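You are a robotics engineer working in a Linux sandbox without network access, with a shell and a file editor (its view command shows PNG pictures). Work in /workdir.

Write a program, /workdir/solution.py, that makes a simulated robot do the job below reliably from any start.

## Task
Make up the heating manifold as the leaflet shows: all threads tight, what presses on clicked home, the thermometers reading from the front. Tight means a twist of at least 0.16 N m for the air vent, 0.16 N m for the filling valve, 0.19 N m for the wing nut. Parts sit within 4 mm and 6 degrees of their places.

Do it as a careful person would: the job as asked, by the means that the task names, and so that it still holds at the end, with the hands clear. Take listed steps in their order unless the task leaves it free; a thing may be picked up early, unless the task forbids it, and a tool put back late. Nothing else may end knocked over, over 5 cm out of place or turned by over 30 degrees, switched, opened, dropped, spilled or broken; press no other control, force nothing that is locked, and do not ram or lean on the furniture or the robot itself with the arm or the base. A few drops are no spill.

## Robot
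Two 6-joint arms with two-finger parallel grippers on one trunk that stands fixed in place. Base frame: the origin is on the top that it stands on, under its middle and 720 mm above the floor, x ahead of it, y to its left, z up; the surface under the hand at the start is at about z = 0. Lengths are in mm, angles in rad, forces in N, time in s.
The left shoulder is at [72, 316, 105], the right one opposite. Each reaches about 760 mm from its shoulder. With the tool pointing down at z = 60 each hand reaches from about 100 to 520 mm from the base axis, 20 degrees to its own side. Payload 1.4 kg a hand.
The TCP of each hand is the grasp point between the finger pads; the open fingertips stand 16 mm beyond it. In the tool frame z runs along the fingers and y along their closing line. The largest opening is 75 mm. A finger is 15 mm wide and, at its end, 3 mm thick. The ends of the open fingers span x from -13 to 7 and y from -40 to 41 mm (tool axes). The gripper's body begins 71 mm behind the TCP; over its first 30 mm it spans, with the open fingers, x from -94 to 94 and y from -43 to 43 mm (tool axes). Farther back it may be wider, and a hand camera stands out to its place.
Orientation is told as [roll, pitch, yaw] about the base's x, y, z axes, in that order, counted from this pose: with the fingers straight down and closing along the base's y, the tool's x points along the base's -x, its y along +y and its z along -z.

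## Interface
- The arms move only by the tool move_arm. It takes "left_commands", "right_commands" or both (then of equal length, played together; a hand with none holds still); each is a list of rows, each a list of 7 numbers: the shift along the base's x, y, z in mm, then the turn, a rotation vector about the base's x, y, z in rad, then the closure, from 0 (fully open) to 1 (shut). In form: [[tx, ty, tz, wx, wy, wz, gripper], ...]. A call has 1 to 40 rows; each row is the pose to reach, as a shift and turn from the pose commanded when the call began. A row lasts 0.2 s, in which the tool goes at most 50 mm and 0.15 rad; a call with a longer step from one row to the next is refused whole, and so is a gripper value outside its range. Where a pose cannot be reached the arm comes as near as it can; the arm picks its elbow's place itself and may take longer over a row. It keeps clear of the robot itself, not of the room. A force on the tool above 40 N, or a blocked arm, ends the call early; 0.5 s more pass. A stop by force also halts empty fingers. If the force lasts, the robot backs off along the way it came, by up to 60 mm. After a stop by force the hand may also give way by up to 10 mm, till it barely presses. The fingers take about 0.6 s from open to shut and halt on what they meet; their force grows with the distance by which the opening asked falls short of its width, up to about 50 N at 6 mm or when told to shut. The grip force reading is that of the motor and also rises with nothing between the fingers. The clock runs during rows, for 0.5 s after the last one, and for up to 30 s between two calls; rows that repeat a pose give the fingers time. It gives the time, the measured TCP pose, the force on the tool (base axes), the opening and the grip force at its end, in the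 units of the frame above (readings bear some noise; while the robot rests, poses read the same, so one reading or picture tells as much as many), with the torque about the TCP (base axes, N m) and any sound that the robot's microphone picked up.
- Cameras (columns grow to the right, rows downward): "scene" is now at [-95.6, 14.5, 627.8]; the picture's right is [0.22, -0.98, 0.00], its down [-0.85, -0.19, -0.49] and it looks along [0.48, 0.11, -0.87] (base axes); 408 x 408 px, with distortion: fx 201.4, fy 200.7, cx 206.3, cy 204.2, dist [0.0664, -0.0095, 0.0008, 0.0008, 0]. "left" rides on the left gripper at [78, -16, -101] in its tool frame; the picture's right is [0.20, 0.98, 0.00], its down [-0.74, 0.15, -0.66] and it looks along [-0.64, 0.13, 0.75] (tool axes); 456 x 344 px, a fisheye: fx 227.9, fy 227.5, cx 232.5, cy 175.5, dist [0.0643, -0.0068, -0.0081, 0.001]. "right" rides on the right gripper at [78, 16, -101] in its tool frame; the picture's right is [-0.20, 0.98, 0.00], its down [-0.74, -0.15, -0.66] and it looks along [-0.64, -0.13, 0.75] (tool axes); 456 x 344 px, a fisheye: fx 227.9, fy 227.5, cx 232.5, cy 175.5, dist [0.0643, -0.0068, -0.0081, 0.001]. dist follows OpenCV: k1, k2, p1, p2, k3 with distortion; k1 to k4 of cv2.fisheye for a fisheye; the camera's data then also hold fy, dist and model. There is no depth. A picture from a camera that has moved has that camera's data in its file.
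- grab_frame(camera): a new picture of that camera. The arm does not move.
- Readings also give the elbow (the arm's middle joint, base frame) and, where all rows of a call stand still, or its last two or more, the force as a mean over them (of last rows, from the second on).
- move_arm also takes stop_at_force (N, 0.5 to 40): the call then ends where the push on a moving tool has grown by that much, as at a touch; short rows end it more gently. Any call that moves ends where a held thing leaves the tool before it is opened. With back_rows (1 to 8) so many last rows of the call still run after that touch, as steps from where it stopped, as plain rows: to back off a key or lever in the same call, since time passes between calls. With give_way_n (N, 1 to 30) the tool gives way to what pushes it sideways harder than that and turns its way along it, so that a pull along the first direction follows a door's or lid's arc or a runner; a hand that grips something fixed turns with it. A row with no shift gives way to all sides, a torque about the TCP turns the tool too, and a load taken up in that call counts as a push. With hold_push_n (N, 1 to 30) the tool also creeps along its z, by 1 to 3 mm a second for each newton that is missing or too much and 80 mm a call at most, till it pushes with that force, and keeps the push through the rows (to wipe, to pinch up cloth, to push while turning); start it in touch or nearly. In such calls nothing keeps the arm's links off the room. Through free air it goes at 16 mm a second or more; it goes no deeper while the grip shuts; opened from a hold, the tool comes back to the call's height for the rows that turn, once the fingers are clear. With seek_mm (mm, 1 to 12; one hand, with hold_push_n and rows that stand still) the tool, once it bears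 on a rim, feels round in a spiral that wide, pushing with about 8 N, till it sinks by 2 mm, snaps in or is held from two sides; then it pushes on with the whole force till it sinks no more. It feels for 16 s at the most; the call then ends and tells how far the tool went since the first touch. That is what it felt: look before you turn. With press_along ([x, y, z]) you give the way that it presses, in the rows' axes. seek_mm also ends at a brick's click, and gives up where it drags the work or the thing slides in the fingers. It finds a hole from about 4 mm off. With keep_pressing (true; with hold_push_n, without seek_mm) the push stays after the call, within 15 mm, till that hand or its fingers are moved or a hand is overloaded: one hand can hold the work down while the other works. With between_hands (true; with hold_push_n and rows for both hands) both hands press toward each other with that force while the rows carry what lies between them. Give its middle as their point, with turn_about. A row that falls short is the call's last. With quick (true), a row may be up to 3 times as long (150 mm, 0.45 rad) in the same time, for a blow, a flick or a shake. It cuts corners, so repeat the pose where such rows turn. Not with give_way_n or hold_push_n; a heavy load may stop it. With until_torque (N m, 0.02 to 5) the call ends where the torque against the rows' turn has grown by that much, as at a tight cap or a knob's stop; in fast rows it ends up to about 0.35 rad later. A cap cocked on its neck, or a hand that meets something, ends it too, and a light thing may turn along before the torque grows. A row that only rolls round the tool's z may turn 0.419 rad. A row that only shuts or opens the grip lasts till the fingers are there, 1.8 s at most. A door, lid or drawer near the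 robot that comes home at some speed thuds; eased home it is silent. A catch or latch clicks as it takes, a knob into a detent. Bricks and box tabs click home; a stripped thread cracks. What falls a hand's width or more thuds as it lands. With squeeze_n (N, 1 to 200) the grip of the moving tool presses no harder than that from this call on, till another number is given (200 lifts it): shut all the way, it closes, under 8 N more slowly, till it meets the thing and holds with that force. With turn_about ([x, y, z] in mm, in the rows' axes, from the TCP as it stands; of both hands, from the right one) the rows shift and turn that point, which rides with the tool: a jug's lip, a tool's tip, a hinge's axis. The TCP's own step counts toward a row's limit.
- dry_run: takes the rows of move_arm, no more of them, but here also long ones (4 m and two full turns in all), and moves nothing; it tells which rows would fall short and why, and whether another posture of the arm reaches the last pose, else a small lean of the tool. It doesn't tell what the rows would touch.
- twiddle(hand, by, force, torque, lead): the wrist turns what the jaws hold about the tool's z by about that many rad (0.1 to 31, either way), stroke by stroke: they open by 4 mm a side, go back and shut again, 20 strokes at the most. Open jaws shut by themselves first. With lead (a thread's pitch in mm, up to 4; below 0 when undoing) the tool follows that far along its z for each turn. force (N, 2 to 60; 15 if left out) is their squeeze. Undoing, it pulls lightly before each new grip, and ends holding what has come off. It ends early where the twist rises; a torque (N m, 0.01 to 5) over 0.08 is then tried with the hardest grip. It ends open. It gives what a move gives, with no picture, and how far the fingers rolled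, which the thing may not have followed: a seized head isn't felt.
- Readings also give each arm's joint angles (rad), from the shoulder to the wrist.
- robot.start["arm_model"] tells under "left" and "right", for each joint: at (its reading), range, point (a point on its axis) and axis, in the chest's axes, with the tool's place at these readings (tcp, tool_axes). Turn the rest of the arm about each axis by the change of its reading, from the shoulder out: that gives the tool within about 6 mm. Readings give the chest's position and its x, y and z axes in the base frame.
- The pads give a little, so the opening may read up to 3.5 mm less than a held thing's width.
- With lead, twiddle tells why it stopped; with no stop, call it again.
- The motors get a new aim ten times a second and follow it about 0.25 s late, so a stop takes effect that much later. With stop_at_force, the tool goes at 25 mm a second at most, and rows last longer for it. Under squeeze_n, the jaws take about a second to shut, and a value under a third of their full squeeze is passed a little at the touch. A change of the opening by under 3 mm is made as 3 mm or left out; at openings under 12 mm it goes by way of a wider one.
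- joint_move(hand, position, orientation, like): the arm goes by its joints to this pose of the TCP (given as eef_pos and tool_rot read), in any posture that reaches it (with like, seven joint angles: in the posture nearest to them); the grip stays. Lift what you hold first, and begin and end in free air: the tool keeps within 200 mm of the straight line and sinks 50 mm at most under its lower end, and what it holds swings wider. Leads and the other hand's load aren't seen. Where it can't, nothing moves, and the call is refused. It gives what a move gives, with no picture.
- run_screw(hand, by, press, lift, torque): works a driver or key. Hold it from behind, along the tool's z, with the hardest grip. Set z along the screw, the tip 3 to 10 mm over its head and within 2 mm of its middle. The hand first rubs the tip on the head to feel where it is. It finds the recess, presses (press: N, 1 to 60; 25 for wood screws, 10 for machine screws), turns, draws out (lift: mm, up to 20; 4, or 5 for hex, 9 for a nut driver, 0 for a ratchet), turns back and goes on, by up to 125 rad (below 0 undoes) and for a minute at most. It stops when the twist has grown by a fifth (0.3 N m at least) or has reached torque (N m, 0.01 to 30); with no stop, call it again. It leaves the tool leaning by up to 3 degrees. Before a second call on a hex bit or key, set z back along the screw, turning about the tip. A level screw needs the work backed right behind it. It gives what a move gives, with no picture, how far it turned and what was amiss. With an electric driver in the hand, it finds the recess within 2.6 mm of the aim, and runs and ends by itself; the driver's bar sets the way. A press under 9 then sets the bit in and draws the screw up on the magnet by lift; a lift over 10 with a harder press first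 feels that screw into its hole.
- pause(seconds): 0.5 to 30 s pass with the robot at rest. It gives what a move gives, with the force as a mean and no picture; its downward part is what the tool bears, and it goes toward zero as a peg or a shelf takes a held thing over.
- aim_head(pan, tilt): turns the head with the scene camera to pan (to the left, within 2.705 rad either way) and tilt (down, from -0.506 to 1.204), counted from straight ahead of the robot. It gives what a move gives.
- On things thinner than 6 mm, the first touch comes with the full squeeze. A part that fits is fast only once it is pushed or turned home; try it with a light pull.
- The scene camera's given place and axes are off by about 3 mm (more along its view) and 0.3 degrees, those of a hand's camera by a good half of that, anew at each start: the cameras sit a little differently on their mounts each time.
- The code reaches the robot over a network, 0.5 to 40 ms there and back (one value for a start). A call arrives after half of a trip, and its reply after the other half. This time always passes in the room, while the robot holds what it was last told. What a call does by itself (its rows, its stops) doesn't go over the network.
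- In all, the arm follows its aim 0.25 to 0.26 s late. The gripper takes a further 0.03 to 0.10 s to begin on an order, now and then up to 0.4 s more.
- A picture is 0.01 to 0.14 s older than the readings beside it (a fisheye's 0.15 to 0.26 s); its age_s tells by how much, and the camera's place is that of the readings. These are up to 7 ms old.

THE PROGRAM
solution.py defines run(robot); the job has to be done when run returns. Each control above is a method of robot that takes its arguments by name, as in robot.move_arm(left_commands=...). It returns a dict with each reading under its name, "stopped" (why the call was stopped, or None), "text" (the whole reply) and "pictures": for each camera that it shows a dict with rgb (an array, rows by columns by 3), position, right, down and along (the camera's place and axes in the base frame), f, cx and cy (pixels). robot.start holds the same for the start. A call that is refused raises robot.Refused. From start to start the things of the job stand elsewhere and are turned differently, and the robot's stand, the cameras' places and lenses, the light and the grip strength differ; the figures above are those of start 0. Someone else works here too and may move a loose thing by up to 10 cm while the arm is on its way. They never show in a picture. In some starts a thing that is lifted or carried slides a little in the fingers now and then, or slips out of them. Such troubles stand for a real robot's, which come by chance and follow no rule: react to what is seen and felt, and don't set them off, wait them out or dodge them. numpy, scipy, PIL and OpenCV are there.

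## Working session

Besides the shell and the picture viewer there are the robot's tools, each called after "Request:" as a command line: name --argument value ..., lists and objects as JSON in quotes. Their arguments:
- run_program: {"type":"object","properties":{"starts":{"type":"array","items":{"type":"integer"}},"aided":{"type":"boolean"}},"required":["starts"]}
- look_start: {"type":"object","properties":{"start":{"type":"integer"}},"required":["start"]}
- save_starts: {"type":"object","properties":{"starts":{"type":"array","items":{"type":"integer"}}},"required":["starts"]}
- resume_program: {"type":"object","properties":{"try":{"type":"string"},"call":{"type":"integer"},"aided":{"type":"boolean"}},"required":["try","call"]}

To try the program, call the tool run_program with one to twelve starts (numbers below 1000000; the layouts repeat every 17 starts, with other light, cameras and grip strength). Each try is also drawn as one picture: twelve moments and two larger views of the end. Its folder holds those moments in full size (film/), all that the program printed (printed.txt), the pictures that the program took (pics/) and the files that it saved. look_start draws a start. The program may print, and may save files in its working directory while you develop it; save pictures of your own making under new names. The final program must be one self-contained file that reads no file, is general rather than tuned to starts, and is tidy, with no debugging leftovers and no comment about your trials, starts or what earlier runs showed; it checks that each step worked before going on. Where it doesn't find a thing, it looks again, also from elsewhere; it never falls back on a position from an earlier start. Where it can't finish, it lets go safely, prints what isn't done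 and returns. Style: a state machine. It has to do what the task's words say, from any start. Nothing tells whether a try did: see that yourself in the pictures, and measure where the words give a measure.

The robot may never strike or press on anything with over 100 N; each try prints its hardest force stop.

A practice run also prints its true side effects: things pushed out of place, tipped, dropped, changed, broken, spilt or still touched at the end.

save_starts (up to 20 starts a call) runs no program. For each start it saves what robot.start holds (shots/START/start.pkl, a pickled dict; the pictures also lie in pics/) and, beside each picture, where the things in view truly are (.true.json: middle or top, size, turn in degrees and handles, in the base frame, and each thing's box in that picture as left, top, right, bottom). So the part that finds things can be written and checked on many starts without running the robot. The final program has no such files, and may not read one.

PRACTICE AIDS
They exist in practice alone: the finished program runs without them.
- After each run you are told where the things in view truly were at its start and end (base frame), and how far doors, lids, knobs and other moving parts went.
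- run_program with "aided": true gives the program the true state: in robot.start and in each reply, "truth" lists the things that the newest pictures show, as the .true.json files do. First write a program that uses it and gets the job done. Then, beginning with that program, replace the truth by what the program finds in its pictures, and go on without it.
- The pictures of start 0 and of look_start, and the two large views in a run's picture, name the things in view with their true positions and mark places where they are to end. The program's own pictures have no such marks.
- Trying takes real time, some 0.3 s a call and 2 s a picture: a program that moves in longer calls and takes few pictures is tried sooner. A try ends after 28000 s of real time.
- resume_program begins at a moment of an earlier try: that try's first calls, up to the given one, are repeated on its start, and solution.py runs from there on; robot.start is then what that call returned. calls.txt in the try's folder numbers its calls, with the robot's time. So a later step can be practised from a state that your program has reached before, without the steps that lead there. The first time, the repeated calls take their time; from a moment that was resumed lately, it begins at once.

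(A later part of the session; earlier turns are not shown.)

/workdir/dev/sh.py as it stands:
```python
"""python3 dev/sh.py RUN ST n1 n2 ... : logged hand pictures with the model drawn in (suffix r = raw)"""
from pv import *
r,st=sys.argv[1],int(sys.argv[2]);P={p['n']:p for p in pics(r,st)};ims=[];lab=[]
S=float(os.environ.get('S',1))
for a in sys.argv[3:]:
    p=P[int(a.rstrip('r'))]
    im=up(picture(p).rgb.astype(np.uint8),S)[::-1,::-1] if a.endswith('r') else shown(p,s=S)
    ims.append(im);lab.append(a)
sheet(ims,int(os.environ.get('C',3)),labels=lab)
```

```bash
cd /workdir; awk '$2>=493 && $2<=622' runs/020_start53/log.txt | grep -v "STATE\|manifold\|base sup\|press " | cut -c1-200 | head -120
```

```text
 803 493    seated blue bar sup 0.961 n 303 off [-0.5 1.8 1.2|0.005 0.013 -0.000]
 803 493 DONE blue bar
 803 493 checkpoint 493
 803 493 PLAN right clamp [500 -422 8.53] merit 0.963 right cost 0.034220554 final True tilt 0.131
 812 499    remeasure actuator q 0.905 first 0.905 hidden False n 118 moved [6.3 0.5 -0.2|-0.003 -0.006 0.033]
 812 499    remeasure actuator q 0.413 first 0.413 hidden False n 40.1 moved [-0.7 -1.7 -0.7|-0.000 -0.002 -0.005]
 812 499    remeasure wing nut q 0.999 first 0.999 hidden False n 63.9 moved [-0.6 -2.1 -1.3|-0.038 -0.028 -0.013]
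 812 499    remeasure clamp q 0.907 first 0.907 hidden False n 130 moved [-3.0 -2.4 -1.8|-0.001 -0.002 -0.002]
 815 501    remeasure clamp q 0.968 first 0.968 hidden False n 106 moved [-0.8 0.7 -0.1|0.001 0.003 -0.000]
 819 504   grip clamp above -0.01 off [0.9 -1.2 -0.1|-0.000 -0.008 -0.005] width 19.2 of 20 loose False F -0.1
 822 506    hold clamp sup 0.953 first 0.953 n 101 moved [0.3 0.1 -0.2|0.001 0.002 -0.001] w 19.2
 824 508     ! move_arm stopped in row 5 (right hand): the held thing left the tool; the commanded pose is now the measured one
 824 508 TROUBLE the right arm was stopped (stopped in row 5 (right hand): the held thing left the tool; the commanded pose is now the measured one)
 828 512    LOST clamp [494 -365 0] [(array([ 237., -527.,    9.]), np.float64(0.88)), (array([ 503., -438.,    9.]), np.float64(0.59))]
 828 512 PLAN right clamp [503 -438 8.53] merit 0.589 right cost 0.7142416 final True tilt 0.393
 831 516    remeasure actuator q 0.868 first 0.868 hidden False n 157 moved [0.6 0.9 0.2|-0.002 -0.004 0.000]
 831 516    remeasure actuator q 0.402 first 0.402 hidden False n 30.9 moved [0.1 -0.3 -0.0|-0.000 -0.000 -0.030]
 831 516    remeasure wing nut q 0 first 0 hidden True n 8.21 moved [0.6 0.6 -0.0|-0.019 0.004 0.017]
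 831 516    remeasure clamp q 0.556 first 0.556 hidden False n 60.2 moved [1.9 -1.1 -2.0|0.001 0.003 0.007]
 834 518    remeasure clamp q 0.52 first 0.52 hidden False n 54.5 moved [0.4 2.2 0.2|-0.000 -0.001 0.001]
 838 521   grip clamp above 1.02 off [0.3 1.4 0.9|-0.014 0.011 -0.011] width 18.7 of 20 loose False F -0.5
 840 522     ! move_arm stopped in row 3 (right hand): the held thing left the tool; the commanded pose is now the measured one
 840 522 TROUBLE the right arm was stopped (stopped in row 3 (right hand): the held thing left the tool; the commanded pose is now the measured one)
 844 526    LOST clamp [506 -437 0] [(array([ 237., -527.,    9.]), np.float64(0.88)), (array([ 493., -441.,    9.]), np.float64(0.63)), (array([ 633., -287.,    9.]), np.float64(0.15))]
 844 526 PLAN right clamp [237 -527 8.53] merit 0.882 right cost 0.18868086 final True tilt 0.131
 849 530    remeasure clamp q 0.964 first 0.964 hidden False n 97 moved [2.9 0.6 -1.7|-0.001 0.003 0.005]
 852 532    remeasure clamp q 0.964 first 0.964 hidden False n 152 moved [0.8 0.6 -0.4|-0.000 -0.000 0.002]
 856 535   grip clamp above 0.453 off [-1.0 -0.7 0.3|-0.004 0.014 -0.012] width 19.2 of 20 loose False F -0.1
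 858 537    hold clamp sup 0.989 first 0.989 n 107 moved [0.4 -0.0 -0.2|0.003 0.003 -0.007] w 19.2
 864 541    hold clamp sup 0.572 first 0.572 n 60.2 moved [-0.9 0.2 -1.1|0.001 -0.038 -0.007] w 19.2
 864 541    SEEN [2.4 1.1 45.0|0.025 -0.144 0.017] h 46.6 view -0.155
 868 543    hold clamp sup 0.581 first 0.581 n 57.6 moved [0.3 0.1 -0.2|0.000 0.001 0.001] w 19.2
 868 543    SEEN [1.0 -0.7 30.2|0.026 -0.093 0.005] h 31.1 view -0.15
 870 544   steered [-0.3 -0.4 -0.0|-0.020 0.071 -0.004] from [-0.4 0.8 -0.0|-0.020 0.071 -0.005] spot [-0 -0] drift [-0 0]
 876 547   lowered [-0.1 -0.3 1.2|0.004 -0.022 0.005] F 2.8
 876 548    hold clamp sup 0.547 first 0.547 n 41.9 moved [1.7 -0.7 0.5|-0.003 0.037 0.020] w 19.2
 876 548    SEEN [-1.6 -1.0 1.5|0.003 0.014 -0.019] h 0.485 view -0.215
 880 551    seated clamp sup 0.92 n 50.3 off [-0.2 -0.1 2.7|0.004 -0.015 -0.006]
 880 551 DONE right clamp
 880 551 checkpoint 551
 880 551 PLAN left clamp [493 -441 8.53] merit 0.627 right cost 4.7505245 final True tilt 0.262
 886 555    remeasure actuator q 0.842 first 0.842 hidden False n 135 moved [1.1 1.8 0.0|-0.001 -0.003 0.005]
 886 555    remeasure actuator q 0.327 first 0.327 hidden True n 18.4 moved [1.7 2.6 -0.1|-0.000 -0.001 0.010]
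 886 555    remeasure wing nut q 1 first 1 hidden False n 14.4 moved [-15.2 -1.0 -0.2|-1.470 0.258 0.030]
 886 555    remeasure clamp q 0.711 first 0.711 hidden False n 103 moved [6.2 -2.0 -6.2|0.003 -0.001 0.004]
 888 557    remeasure clamp q 0.652 first 0.652 hidden False n 78.7 moved [1.6 -0.4 -3.0|0.001 0.004 -0.003]
 896 562   grip clamp above 2.48 off [1.3 1.7 2.1|-0.015 0.034 -0.009] width 19 of 20 loose False F 0.24
 898 564    hold clamp sup 0.696 first 0.696 n 58.2 moved [-1.3 0.4 2.8|-0.005 -0.017 -0.004] w 19
 905 568    hold clamp sup 0.574 first 0.574 n 44 moved [-0.3 -0.1 0.5|-0.001 -0.006 -0.001] w 19
 905 568    SEEN [-3.5 8.4 46.8|0.075 -0.051 0.022] h 43.3 view -0.135
 908 570    hold clamp sup 0.581 first 0.581 n 46.9 moved [0.05 0.063 -0.134 0.001 0.002 0.002] w 19
 908 570    SEEN [-2.5 2.1 28.9|0.024 -0.034 0.013] h 26.8 view -0.136
 919 576   steered [0.6 -0.4 -0.0|-0.000 0.042 -0.003] from [2.7 -1.8 -0.0|-0.014 0.025 -0.013] spot [-0 -0] drift [-0 0]
 922 578   lowered [-0.6 0.6 24.9|0.006 -0.044 0.003] F 4.1
 922 579    hold clamp sup 0.541 first 0.541 n 43.6 moved [-0.049 -0.087 0.124 0 -0.001 0.001] w 19
 922 579    SEEN [0.8 -1.0 26.0|0.006 -0.049 -0.003] h 26.7 view -0.138
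 925 580      scrub 0 at [-0.153 -0.13 -0.346] short 0 drag 1.2 F 7
 927 581      scrub 1 at [-1.88 2.04 -0.325] short 0.602 drag 1.2 F 4.2
 928 582      scrub 2 at [1.08 -1.56 -0.16] short -0.425 drag 1.3 F 7
 930 583      scrub 3 at [2.05 3.74 0.615] short 1.88 drag 1.23 F 12.1
 932 584      scrub 4 at [-0.418 4.12 0.529] short -1.14 drag 1.55 F 9.1
 933 585      scrub 5 at [5.48 4.04 0.444] short 2.58 drag 1.36 F 5.8
 935 586      scrub 6 at [3.92 11.4 1.31] short -2.19 drag 1.79 F 9.9
 936 587      scrub 7 at [7.38 7.39 1.01] short 1.45 drag 1.42 F 3.2
 938 588      scrub 8 at [4.83 11 1.06] short 1.63 drag 1.67 F 3.8
 939 589      scrub 9 at [6.54 7.13 1.01] short -0.433 drag 1.95 F 6.7
 941 590      scrub 10 at [11.2 11.3 2.19] short 1.84 drag 1.87 F 11.8
 946 593   lowered [10.8 14.4 27.9|0.044 -0.083 -0.002] F 6.85
 946 594    hold clamp sup 0.736 first 0.736 n 60.8 moved [-0.2 -0.0 0.3|-0.000 -0.003 0.002] w 19
 946 594    SEEN [11.7 12.6 27.1|0.043 -0.086 -0.004] h 33.4 view -0.236
 949 597    hold clamp sup 0.72 first 0.72 n 59.5 moved [-0.046 0.003 0.073 -0 -0 -0] w 19
 949 597    SEEN [10.3 11.0 27.2|0.041 -0.083 -0.003] h 32.9 view -0.219
 956 601   steered [0.1 -0.4 -0.0|-0.004 0.035 -0.002] from [-10.6 -10.0 -0.0|-0.033 0.077 0.003] spot [-0 -0] drift [0.664 -0.632]
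 956 602    hold clamp sup 0.592 first 0.592 n 48.9 moved [0.025 -0.005 -0.156 0 0.002 0.001] w 19
 956 602    SEEN [-0.5 1.7 25.1|0.007 -0.040 -0.001] h 24.5 view -0.155
 959 603   steered [0.0 -0.3 -0.0|0.000 0.038 -0.002] from [0.0 -0.9 -0.0|-0.002 0.036 0.001] spot [-0 -0] drift [0.664 -0.632]
 964 606   lowered [-1.9 -0.3 2.2|-0.029 -0.012 0.001] F 8.59
 964 607    hold clamp sup 0.72 first 0.361 n 51.4 moved [-8.1 0.6 -1.3|0.001 -0.036 0.001] w 19
 964 607    SEEN [5.2 -0.0 4.9|-0.031 -0.047 0.002] h 8.73 view -0.163
 968 610    hold clamp sup 0.71 first 0.547 n 60.1 moved [9.8 -0.3 -0.7|0.006 0.073 0.010] w 19
 968 610    SEEN [-3.3 1.6 30.7|0.010 -0.009 -0.010] h 28 view -0.14
 973 613   steered [0.3 0.3 -0.0|0.009 0.003 0.000] from [1.6 -0.8 -0.0|0.003 -0.003 0.010] spot [-0 -0] drift [2.04 -0.174]
 979 616   lowered [-2.5 -0.1 2.4|-0.034 0.024 -0.001] F 4.82
 979 617    hold clamp sup 0.579 first 0.579 n 49.6 moved [0.3 -0.1 0.0|0.001 0.007 0.002] w 19
 979 617    SEEN [-3.2 -0.5 2.6|-0.037 0.026 -0.002] h 0.288 view -0.156
 983 620    seated clamp sup 0.821 n 69.7 off [-1.7 -0.1 1.7|-0.006 0.026 0.003]
 983 620 DONE left clamp
 983 620 checkpoint 620
 983 620 PLAN right wing nut [302 -414 9.04] merit 0.357 right cost 8.803082 final False tilt 0.262
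```

```bash
cd /workdir; grep -H "LOST" runs/01[4-9]_start*/log.txt runs/020_start*/log.txt | sed 's/runs.//; s/.log.txt//; s/array//g; s/np.float64//g; s/  */ /g' | cut -c1-170; ls -d runs/01[4-9]_start* runs/020_start* | wc -l; cd dev; S=2 python3 sh.py 20 53 512r 516r 557r 620r
```

```text
019_start35:2529 1618 LOST wing nut [406 -509 0] [(([ 396., -379., 8.]), (0.47))]
019_start35:4330 2669 LOST actuator [328 -414 0] [(([250., -69., 21.]), (0.94)), (([ 265., -229., 20.]), (0.92)), (([ 240., -410., 20.]), (0.95)), (([ 406., -457., 20.]),
019_start35:4434 2739 LOST actuator [242 -402 0] [(([250., -69., 21.]), (0.94)), (([ 406., -457., 20.]), (0.46)), (([ 200., -654., 20.]), (0.21)), (([ 252., -430., 20.]),
019_start36: 470 286 LOST control unit [565 172 0] [(([570., 236., 16.]), (0.6))]
019_start36: 925 581 LOST wing nut [260 -443 0] [(([ 432., -368., 8.]), (1.0))]
019_start36:1540 1015 LOST wing nut [291 -496 0] [(([ 312., -540., 8.]), (0.78))]
019_start36:3786 2393 LOST actuator [276 -325 0] [(([ 382., -490., 26.]), (1.0)), (([ 481., -486., 19.]), (0.98)), (([ 561., -512., 20.]), (0.89)), (([ 365., -327., 20.])
019_start36:4121 2601 LOST actuator [486 -242 0] []
019_start36:4177 2643 LOST actuator [338 -156 0] []
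019_start38:2188 1366 LOST actuator [238 -579 0] [(([ 167., -271., 21.]), (0.97)), (([ 543., -345., 20.]), (0.95)), (([ 387., -655., 22.]), (0.94))]
019_start39:13224 7450 LOST air vent [225 183 0] [(([227., 183., 28.]), (0.51))]
019_start41:1310 843 LOST wing nut [454 -470 0] [(([ 458., -509., 11.]), (0.87))]
019_start43:1250 808 LOST wing nut [539 -301 0] [(([ 575., -338., 8.]), (0.8))]
019_start43:1465 941 LOST wing nut [227 98.1 0] [(([437., 222., 9.]), (0.14)), (([ 86., 215., 9.]), (0.05))]
019_start43:3081 1993 LOST air vent [266 436 0] []
019_start44:1755 1237 LOST wing nut [472 -429 0] [(([ 480., -437., 8.]), (0.58))]
020_start53: 828 512 LOST clamp [494 -365 0] [(([ 237., -527., 9.]), (0.88)), (([ 503., -438., 9.]), (0.59))]
020_start53: 844 526 LOST clamp [506 -437 0] [(([ 237., -527., 9.]), (0.88)), (([ 493., -441., 9.]), (0.63)), (([ 633., -287., 9.]), (0.15))]
020_start54: 507 296 LOST wing nut [342 -221 0] [(([ 366., -407., 9.]), (0.46)), (([ 352., -229., 11.]), (0.48)), (([ 93., -211., 11.]), (0.06))]
020_start57:3415 1938 LOST blue thermometer [386 157 0] []
020_start60:1841 1241 LOST wing nut [220 25 0] [(([217., 23., 11.]), (0.74))]
020_start62: 869 553 LOST clamp [521 -401 0] [(([ 402., -611., 9.]), (0.65)), (([ 511., -402., 9.]), (0.72)), (([ 673., -360., 9.]), (0.13))]
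020_start63: 684 412 LOST clamp [522 -495 0] []
020_start63: 758 465 LOST wing nut [409 -527 0] [(([ 447., -423., 9.]), (0.99)), (([ 365., -484., 11.]), (0.59))]
020_start63:2429 1575 LOST actuator [316 -624 0] []
020_start63:2982 1970 LOST filling valve [231 132 0] [(([217., 173., 15.]), (0.73))]
020_start65:1395 882 LOST wing nut [131 -104 0] []
020_start66:2130 1335 LOST flow meter [167 53.7 0] [(([171., -0., 12.]), (0.44))]
020_start66:2373 1460 LOST actuator [354 -531 0] [(([ 326., -420., 20.]), (0.94)), (([ 354., -625., 22.]), (0.99)), (([ 442., -644., 22.]), (1.0)), (([ 430., -571., 20.])
020_start66:2703 1610 LOST actuator [410 -570 0] [(([ 326., -420., 20.]), (0.94))]
60
```

View /workdir/v/a.png

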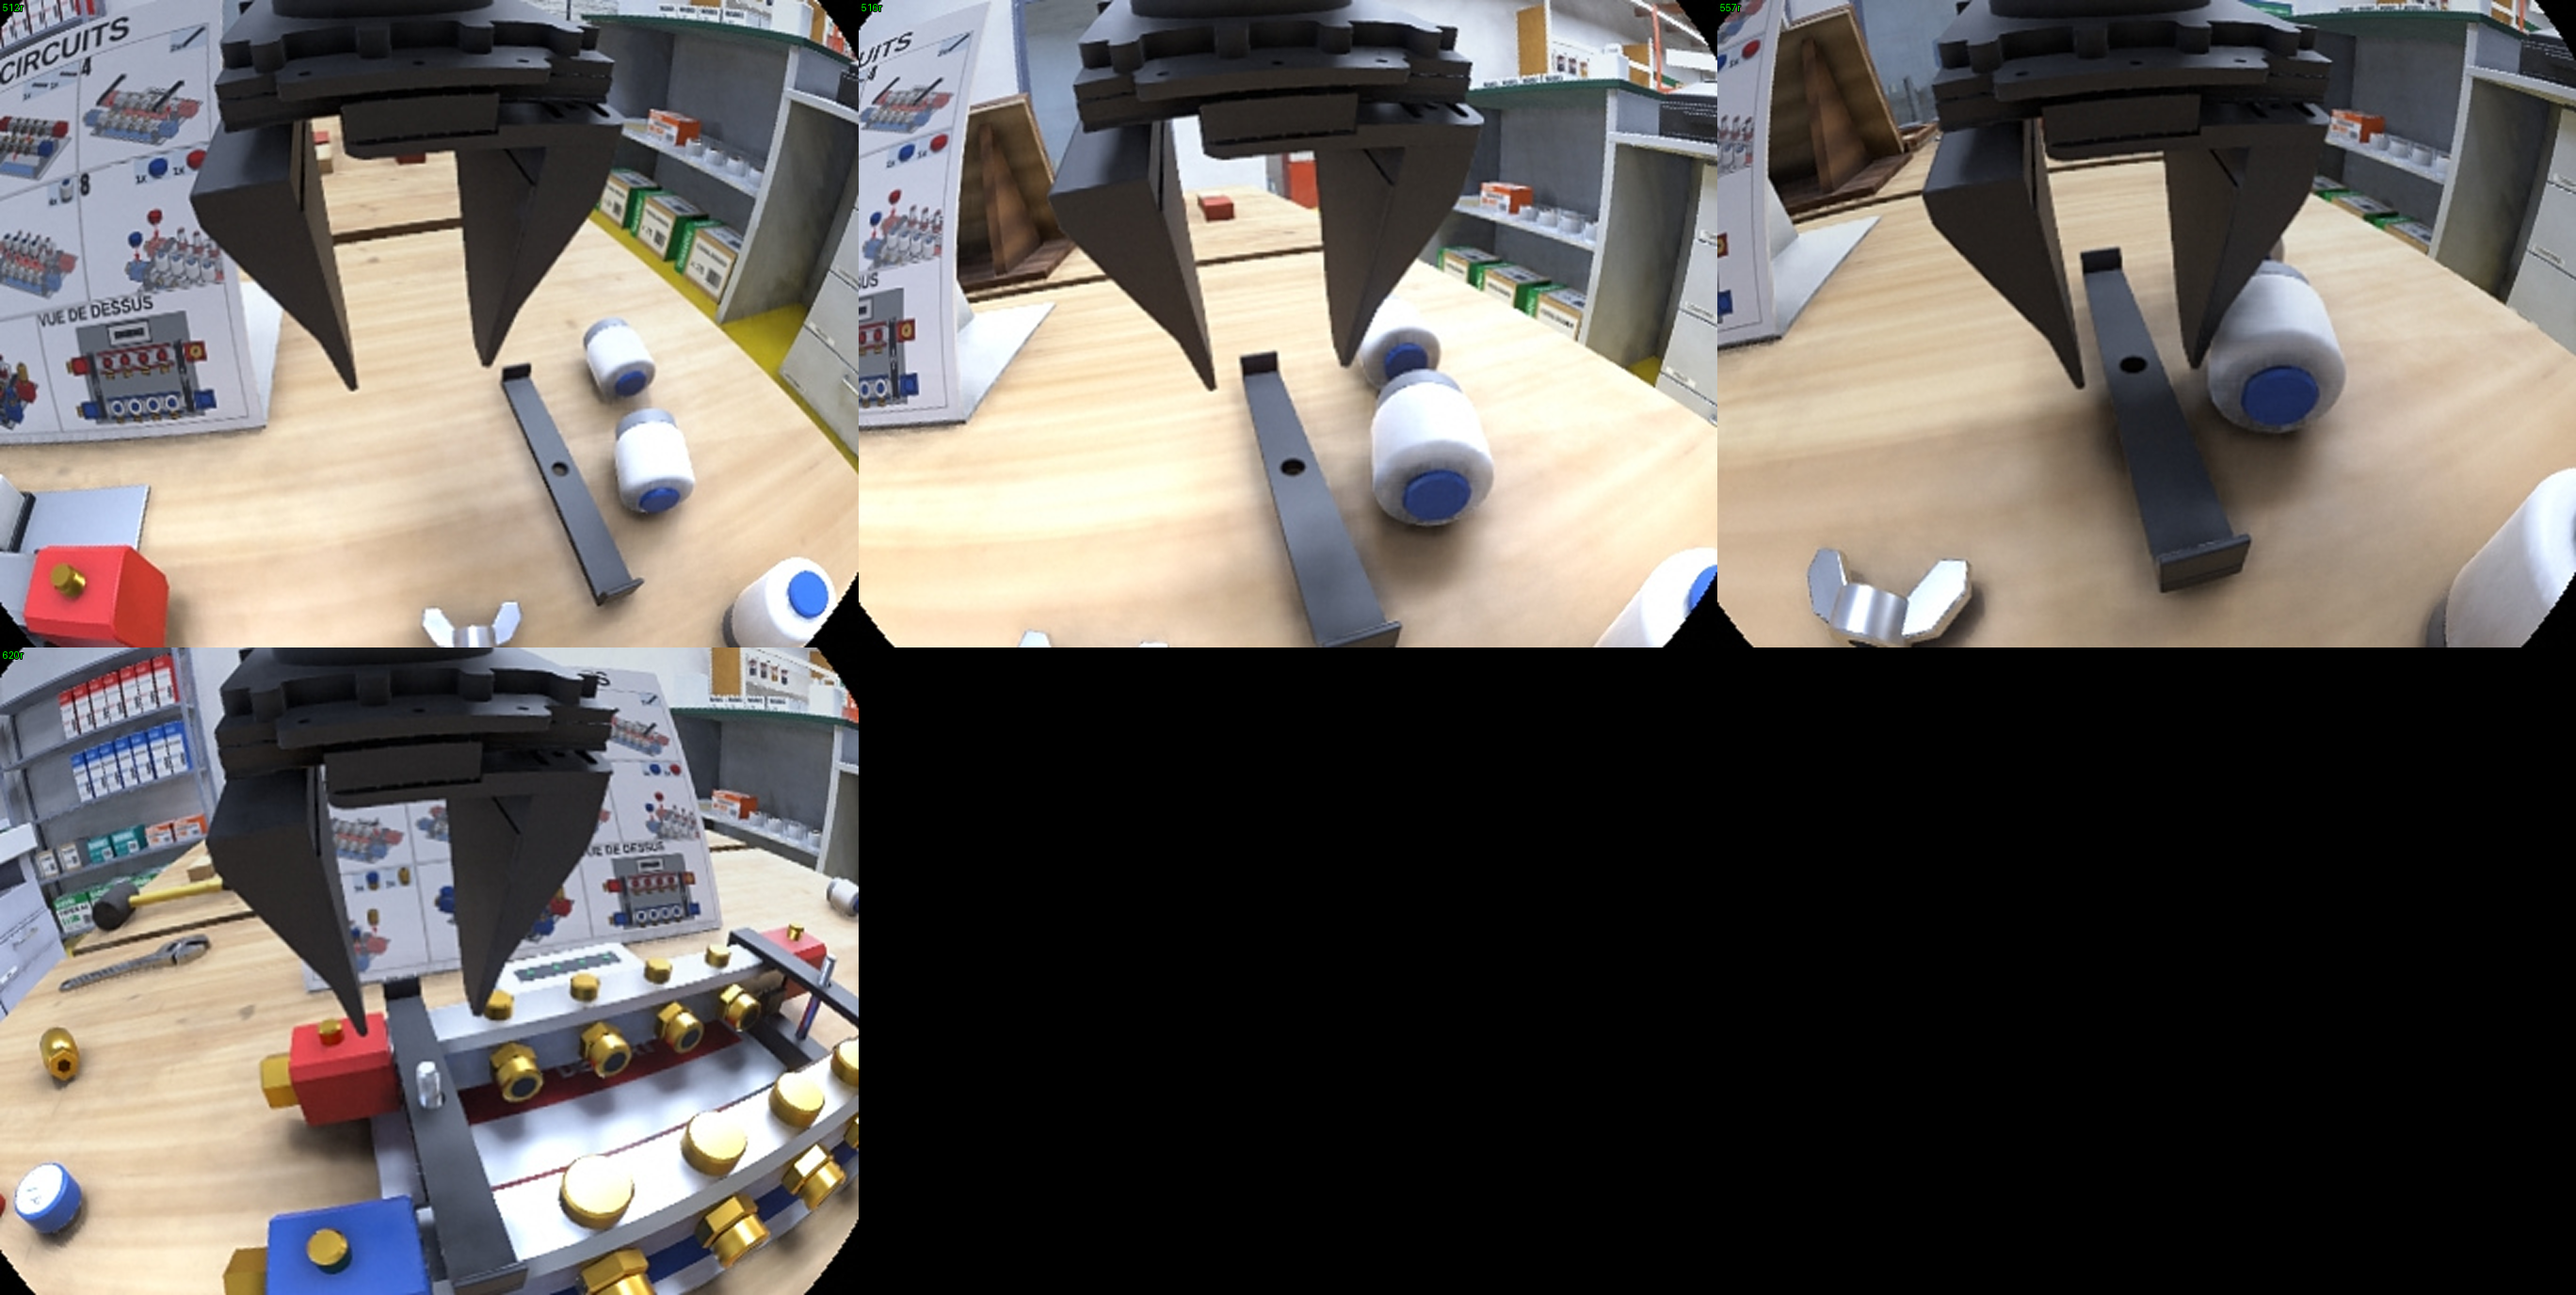

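```bash
cd /workdir; F='STATE\|manifold\|base sup\|press \|remeasure act\|remeasure wing\|scrub'; awk '$2>=540 && $2<=600' runs/020_start62/log.txt | grep -v "$F" | cut -c1-170 | head -30; echo; awk '$2>=398 && $2<=445' runs/020_start63/log.txt | grep -v "$F" | cut -c1-170 | head -24; echo; awk '$2>=1920 && $2<=2060' runs/020_start57/log.txt | grep -v "$F" | cut -c1-170 | head -64
```

```text
 851 540    seated blue bar sup 0.88 n 223 off [-0.3 -0.8 0.8|-0.003 0.008 0.001]
 851 540 DONE blue bar
 851 540 checkpoint 540
 851 540 PLAN right clamp [528 -405 8.53] merit 0.969 right cost 2.220446e-16 final True tilt 0
 857 544    remeasure clamp q 0.928 first 0.928 hidden False n 141 moved [-4.1 7.3 -1.6|-0.001 -0.000 0.004]
 860 546    remeasure clamp q 0.875 first 0.875 hidden False n 138 moved [-1.2 -2.5 -0.2|-0.001 -0.002 -0.008]
 863 548   grip clamp above 1.03 off [0.1 -0.6 1.0|0.028 0.010 0.008] width 19.2 of 20 loose False F 0.23
 865 549     ! move_arm stopped in row 7 (right hand): the held thing left the tool; the commanded pose is now the measured one
 865 549 TROUBLE the right arm was stopped (stopped in row 7 (right hand): the held thing left the tool; the commanded pose is now the measured one)
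 869 553    LOST clamp [521 -401 0] [(array([ 402., -611.,    9.]), np.float64(0.65)), (array([ 511., -402.,    9.]), np.float64(0.72)), (array([ 673., -360.,    9.]), np
 869 553 PLAN right clamp [511 -402 8.53] merit 0.717 right cost 2.220446e-16 final True tilt 0
 871 557    remeasure clamp q 0.92 first 0.92 hidden False n 114 moved [0.1 2.5 -1.5|-0.001 -0.002 0.004]
 874 559    remeasure clamp q 0.886 first 0.886 hidden False n 131 moved [0.0 1.6 0.7|0.003 -0.002 0.003]
 877 561   grip clamp above 0.335 off [-1.1 0.1 0.3|0.001 -0.000 -0.002] width 19 of 20 loose False F 0.01
 879 563    hold clamp sup 0.922 first 0.922 n 82.7 moved [1.3 0.1 0.7|0.003 0.032 0.007] w 19
 885 567    hold clamp sup 0.592 first 0.592 n 64.1 moved [-0.2 0.5 1.8|-0.000 -0.006 0.003] w 19
 885 567    SEEN [4.1 0.3 43.7|0.007 -0.125 -0.005] h 46.7 view -0.158
 888 569    hold clamp sup 0.631 first 0.631 n 69 moved [-0.0 -0.0 0.2|-0.000 -0.001 -0.001] w 19
 888 569    SEEN [2.1 0.1 32.2|0.004 -0.084 -0.003] h 33.7 view -0.167
 892 571   steered [0.7 -0.1 0.0|-0.001 0.048 0.004] from [-1.2 -0.1 0.0|-0.002 0.054 0.003] spot [-0 -0] drift [-0 0]
 899 574   lowered [-2.1 0.0 2.2|-0.004 0.010 -0.003] F 2.98
 899 575    hold clamp sup 0.527 first 0.527 n 40.9 moved [1.0 -0.3 -0.9|-0.000 0.044 -0.006] w 19
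 899 575    SEEN [-1.8 -0.3 3.5|-0.003 0.047 0.005] h 2.28 view -0.191
 903 578    seated clamp sup 0.714 n 58.2 off [-0.7 -0.4 0.9|-0.011 0.019 0.002]
 903 578 DONE right clamp
 903 578 checkpoint 578
 903 578 PLAN left clamp [402 -611 8.53] merit 0.646 right cost 0.034220554 final True tilt 0.131
 909 582    remeasure clamp q 0.841 first 0.841 hidden False n 118 moved [3.8 4.1 -1.8|-0.012 0.007 0.003]
 912 584    remeasure clamp q 0.781 first 0.781 hidden False n 118 moved [0.1 1.6 -0.6|-0.003 -0.001 0.005]
 919 588   grip clamp above -3.39 off [1.5 0.8 -3.6|-0.007 -0.020 0.010] width 19 of 20 loose False F -0.03

 668 399    remeasure clamp q 0.977 first 0.977 hidden False n 136 moved [2.6 -1.3 -2.3|-0.007 0.023 -0.015]
 670 401    remeasure clamp q 0.884 first 0.884 hidden False n 102 moved [2.3 0.8 1.8|0.001 -0.012 0.004]
 676 404   grip clamp above -4.35 off [-3.6 1.4 -2.7|0.019 0.019 -0.004] width 19.2 of 50 loose True F 0.15
 680 408     ! move_arm heard: thud / stopped in row 5 (right hand): the held thing left the tool; the commanded pose is now the measured one
 680 408 TROUBLE the right arm was stopped (stopped in row 5 (right hand): the held thing left the tool; the commanded pose is now the measured one)
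 684 412    LOST clamp [522 -495 0] []
 684 412 NO PLAN left clamp []
 688 416 PLAN left clamp [582 -490 8.53] merit 0.79 right cost 2.369303 final True tilt 0.654
 692 420    remeasure clamp q 0.669 first 0 hidden False n 73.3 moved [-58.9 61.4 -1.1|0.001 -0.004 -0.028]
 692 420 TROUBLE the clamp lies otherwise than thought
 692 420 PLAN left clamp [523 -429 7.38] merit 0.79 right cost 0.03438417 final True tilt 0.131
 695 424    remeasure clamp q 0.962 first 0.962 hidden False n 141 moved [0.0 -7.8 -1.3|0.010 0.007 0.012]
 698 426    remeasure clamp q 0.984 first 0.984 hidden False n 147 moved [3.1 -1.1 1.5|-0.011 -0.003 -0.000]
 705 430   grip clamp above -1.79 off [-2.1 -0.6 -1.5|0.019 0.029 0.008] width 19.2 of 20 loose False F 0.79
 707 432    hold clamp sup 0.969 first 0.969 n 93.4 moved [1.5 0.1 0.2|0.005 0.000 0.009] w 19.2
 713 436    hold clamp sup 0.56 first 0.56 n 51.7 moved [-0.035 -0.077 0.032 0 -0.002 0] w 19.2
 713 436    SEEN [-6.2 1.7 38.4|0.052 -0.050 0.012] h 33.7 view -0.121
 717 438    hold clamp sup 0.549 first 0.549 n 52.3 moved [0.058 0.058 -0.168 0.001 0.002 0] w 19.2
 717 438    SEEN [-2.4 0.9 32.8|0.037 -0.053 0.009] h 30.9 view -0.133
 719 439   steered [0.2 -0.4 -0.0|-0.020 0.044 -0.001] from [2.9 -0.5 -0.0|-0.022 0.033 -0.009] spot [-0 -0] drift [-0 0]
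 727 443   lowered [-1.5 0.3 2.7|-0.005 -0.009 0.003] F 2.9
 727 444    hold clamp sup 0.674 first 0.674 n 49.5 moved [-0.1 0.1 -0.4|-0.000 -0.004 -0.004] w 19.2
 727 444    SEEN [-1.0 -0.1 3.1|-0.007 -0.017 0.005] h 2.39 view -0.179

3389 1920    dial 0.667 turn 0
3389 1920    seated red thermometer sup 1 n 51.2 off [0.5 -0.4 0.9|0.018 -0.009 -0.006]
3389 1920 DONE red thermometer
3389 1920 checkpoint 1920
3389 1920 PLAN blue thermometer [434 306 14.7] merit 0.883 left cost 0.22138074 final True tilt 0.126
3398 1924    remeasure blue thermometer q 0.905 first 0.905 hidden False n 84 moved [3.5 -0.2 -0.9|0.001 0.004 -0.035]
3398 1924    dial 0.643 turn -0.035
3400 1926    remeasure blue thermometer q 0.888 first 0.888 hidden False n 83.5 moved [0.5 -0.2 -0.6|0.002 -0.003 0.068]
3400 1926    dial 0.664 turn -0.07
3407 1930   grip blue thermometer above -0.697 off [0.2 1.3 -0.7|0.012 -0.007 -0.018] width 38.6 of 40 loose False F -0.01
3409 1932    hold blue thermometer sup 1 first 1 n 54.9 moved [-0.8 -0.2 0.4|0.013 0.001 -0.001] w 38.6
3409 1932    dial 0.584 turn 0.017
3411 1934     ! move_arm stopped in row 5 (left hand): the held thing left the tool; the commanded pose is now the measured one
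3411 1934 TROUBLE the left arm was stopped (stopped in row 5 (left hand): the held thing left the tool; the commanded pose is now the measured one)
3415 1938    LOST blue thermometer [386 157 0] []
3415 1938 NO PLAN blue thermometer []
3558 2054 PLAN blue thermometer [370 195 13.1] merit 0.328 left cost 0.22139832 final True tilt 0.131
3566 2060    remeasure blue thermometer q 0.185 first 0.185 hidden False n 26.6 moved [1.1 -0.3 0.3|0.000 0.005 -0.091]
3566 2060 TROUBLE the blue thermometer is not where it was
3566 2060 NO PLAN blue thermometer []
```

```bash
cd /workdir; F='STATE\|manifold\|base sup\|press \|remeasure act\|remeasure wing\|scrub\|hold \|steered\|dial'; awk '$2>=2060 && $2<=3030' runs/020_start57/log.txt | grep -v "$F" | grep "PLAN\|TROUBLE\|grip\|DONE\|set down\|!" | cut -c1-150 | head -70; cd dev; S=1 python3 sh.py 20 57 1938r 2060r 2200r 2400r 2600r 2800r 2950r 3025r
```

```text
3566 2060 TROUBLE the blue thermometer is not where it was
3566 2060 NO PLAN blue thermometer []
3689 2165 PLAN blue thermometer [371 191 13.1] merit 0.172 left cost 0.22150552 final True tilt 0.131
3707 2176   grip blue thermometer above -0.723 off [0.2 -0.7 -0.8|-0.005 0.002 -0.002] width 39 of 40 loose False F -0.03
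3744 2202 TROUBLE the blue thermometer does not snap home
3784 2227 TROUBLE the blue thermometer does not snap home
3799 2234   set down blue thermometer miss [1.1 -2.8 -0.0|-0.003 -0.008 -0.001] above -0.074 F -0.31 lean 0
3803 2237 PLAN blue thermometer [129 -46.5 13.1] merit 0.172 left cost 0.22014987 final True tilt 0.131
3810 2241 TROUBLE the blue thermometer is not where it was
3810 2241 NO PLAN blue thermometer []
3961 2360 PLAN blue thermometer [124 -52.8 13.1] merit 0.216 left cost 0.22015938 final True tilt 0.131
3976 2370   grip blue thermometer above 0.493 off [-1.8 0.0 0.7|-0.012 0.007 -0.004] width 37.8 of 40 loose False F 0.23
4026 2398 TROUBLE the blue thermometer does not snap home
4094 2432 TROUBLE the blue thermometer does not snap home
4114 2439   set down blue thermometer miss [0.1 -3.0 -0.0|-0.003 0.003 0.000] above 0.58 F -0.19 lean 0
4118 2442 PLAN blue thermometer [180 28.7 13.1] merit 0.216 left cost 0.22033536 final True tilt 0.131
4121 2446 TROUBLE the blue thermometer is not where it was
4121 2446 NO PLAN blue thermometer []
4268 2560 PLAN blue thermometer [181 22.5 13.1] merit 0.144 left cost 0.21923313 final True tilt 0.131
4293 2574   grip blue thermometer above 0.07 off [0.1 0.7 0.0|-0.008 0.020 0.003] width 38.6 of 40 loose False F 0.12
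4346 2602 TROUBLE the blue thermometer does not snap home
4404 2629 TROUBLE the blue thermometer does not snap home
4424 2636   set down blue thermometer miss [2.9 -0.4 -0.0|-0.007 0.006 0.009] above 0.101 F 0.09 lean 0
4427 2639 PLAN blue thermometer [351 350 13.1] merit 0.144 left cost 0.21918601 final True tilt 0.131
4430 2643 TROUBLE the blue thermometer is not where it was
4430 2643 NO PLAN blue thermometer []
4549 2746 PLAN blue thermometer [354 352 13.1] merit 0.245 left cost 0.21919894 final True tilt 0.131
4567 2759   grip blue thermometer above 0.311 off [-1.1 -1.8 0.5|0.003 0.013 0.006] width 37.8 of 40 loose False F 0.16
4613 2791 TROUBLE the blue thermometer does not snap home
4692 2835 TROUBLE the blue thermometer does not snap home
4714 2845   set down blue thermometer miss [-0.9 -2.2 -0.0|0.005 -0.005 0.073] above 3.26 F 3.48 lean 0
4717 2848 PLAN filling valve [268 445 12.6] merit 0.713 left cost 6.2026925 final False tilt 0.647
4732 2858   grip filling valve above 0.039 off [0.7 -0.2 0.5|0.005 -0.009 0.007] width 28.9 of 30 loose False F 0.15
4750 2867   set down filling valve miss [-0.8 -3.5 -0.0|0.005 0.009 -0.008] above 2.58 F 4.68 lean 0
4753 2870 PLAN filling valve [156 78.3 20.9] merit 0.759 right cost 0.10081276 final True tilt 0.009
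4774 2881   grip filling valve above -0.282 off [-1.0 2.4 -0.3|0.005 -0.009 -0.014] width 28.1 of 30 loose False F -0.06
4881 2930    regrip tilt 0.13 [-0.7 0.7 0.5|-0.007 0.021 0.018] w 28.9
4917 2952    regrip tilt 0.13 [0.9 -1.8 1.2|-0.007 0.019 -0.004] w 29.2
4952 2974    regrip tilt 0.13 [1.3 -1.3 0.4|-0.006 0.023 -0.006] w 29.2
4988 2996    regrip tilt 0.13 [0.7 -1.7 1.6|-0.007 0.018 -0.003] w 28.9
5024 3018    regrip tilt 0.13 [-0.0 -0.4 1.6|-0.004 0.016 -0.001] w 28.9
5039 3025 DONE filling valve
5039 3025 PLAN air vent [554 312 16.8] merit 0.636 left cost 7.2918596 final False tilt 0.664Traceback (most recent call last):
  File "/workdir/dev/sh.py", line 6, in <module>
    p=P[int(a.rstrip('r'))]
      ~^^^^^^^^^^^^^^^^^^^^
KeyError: 2200
```

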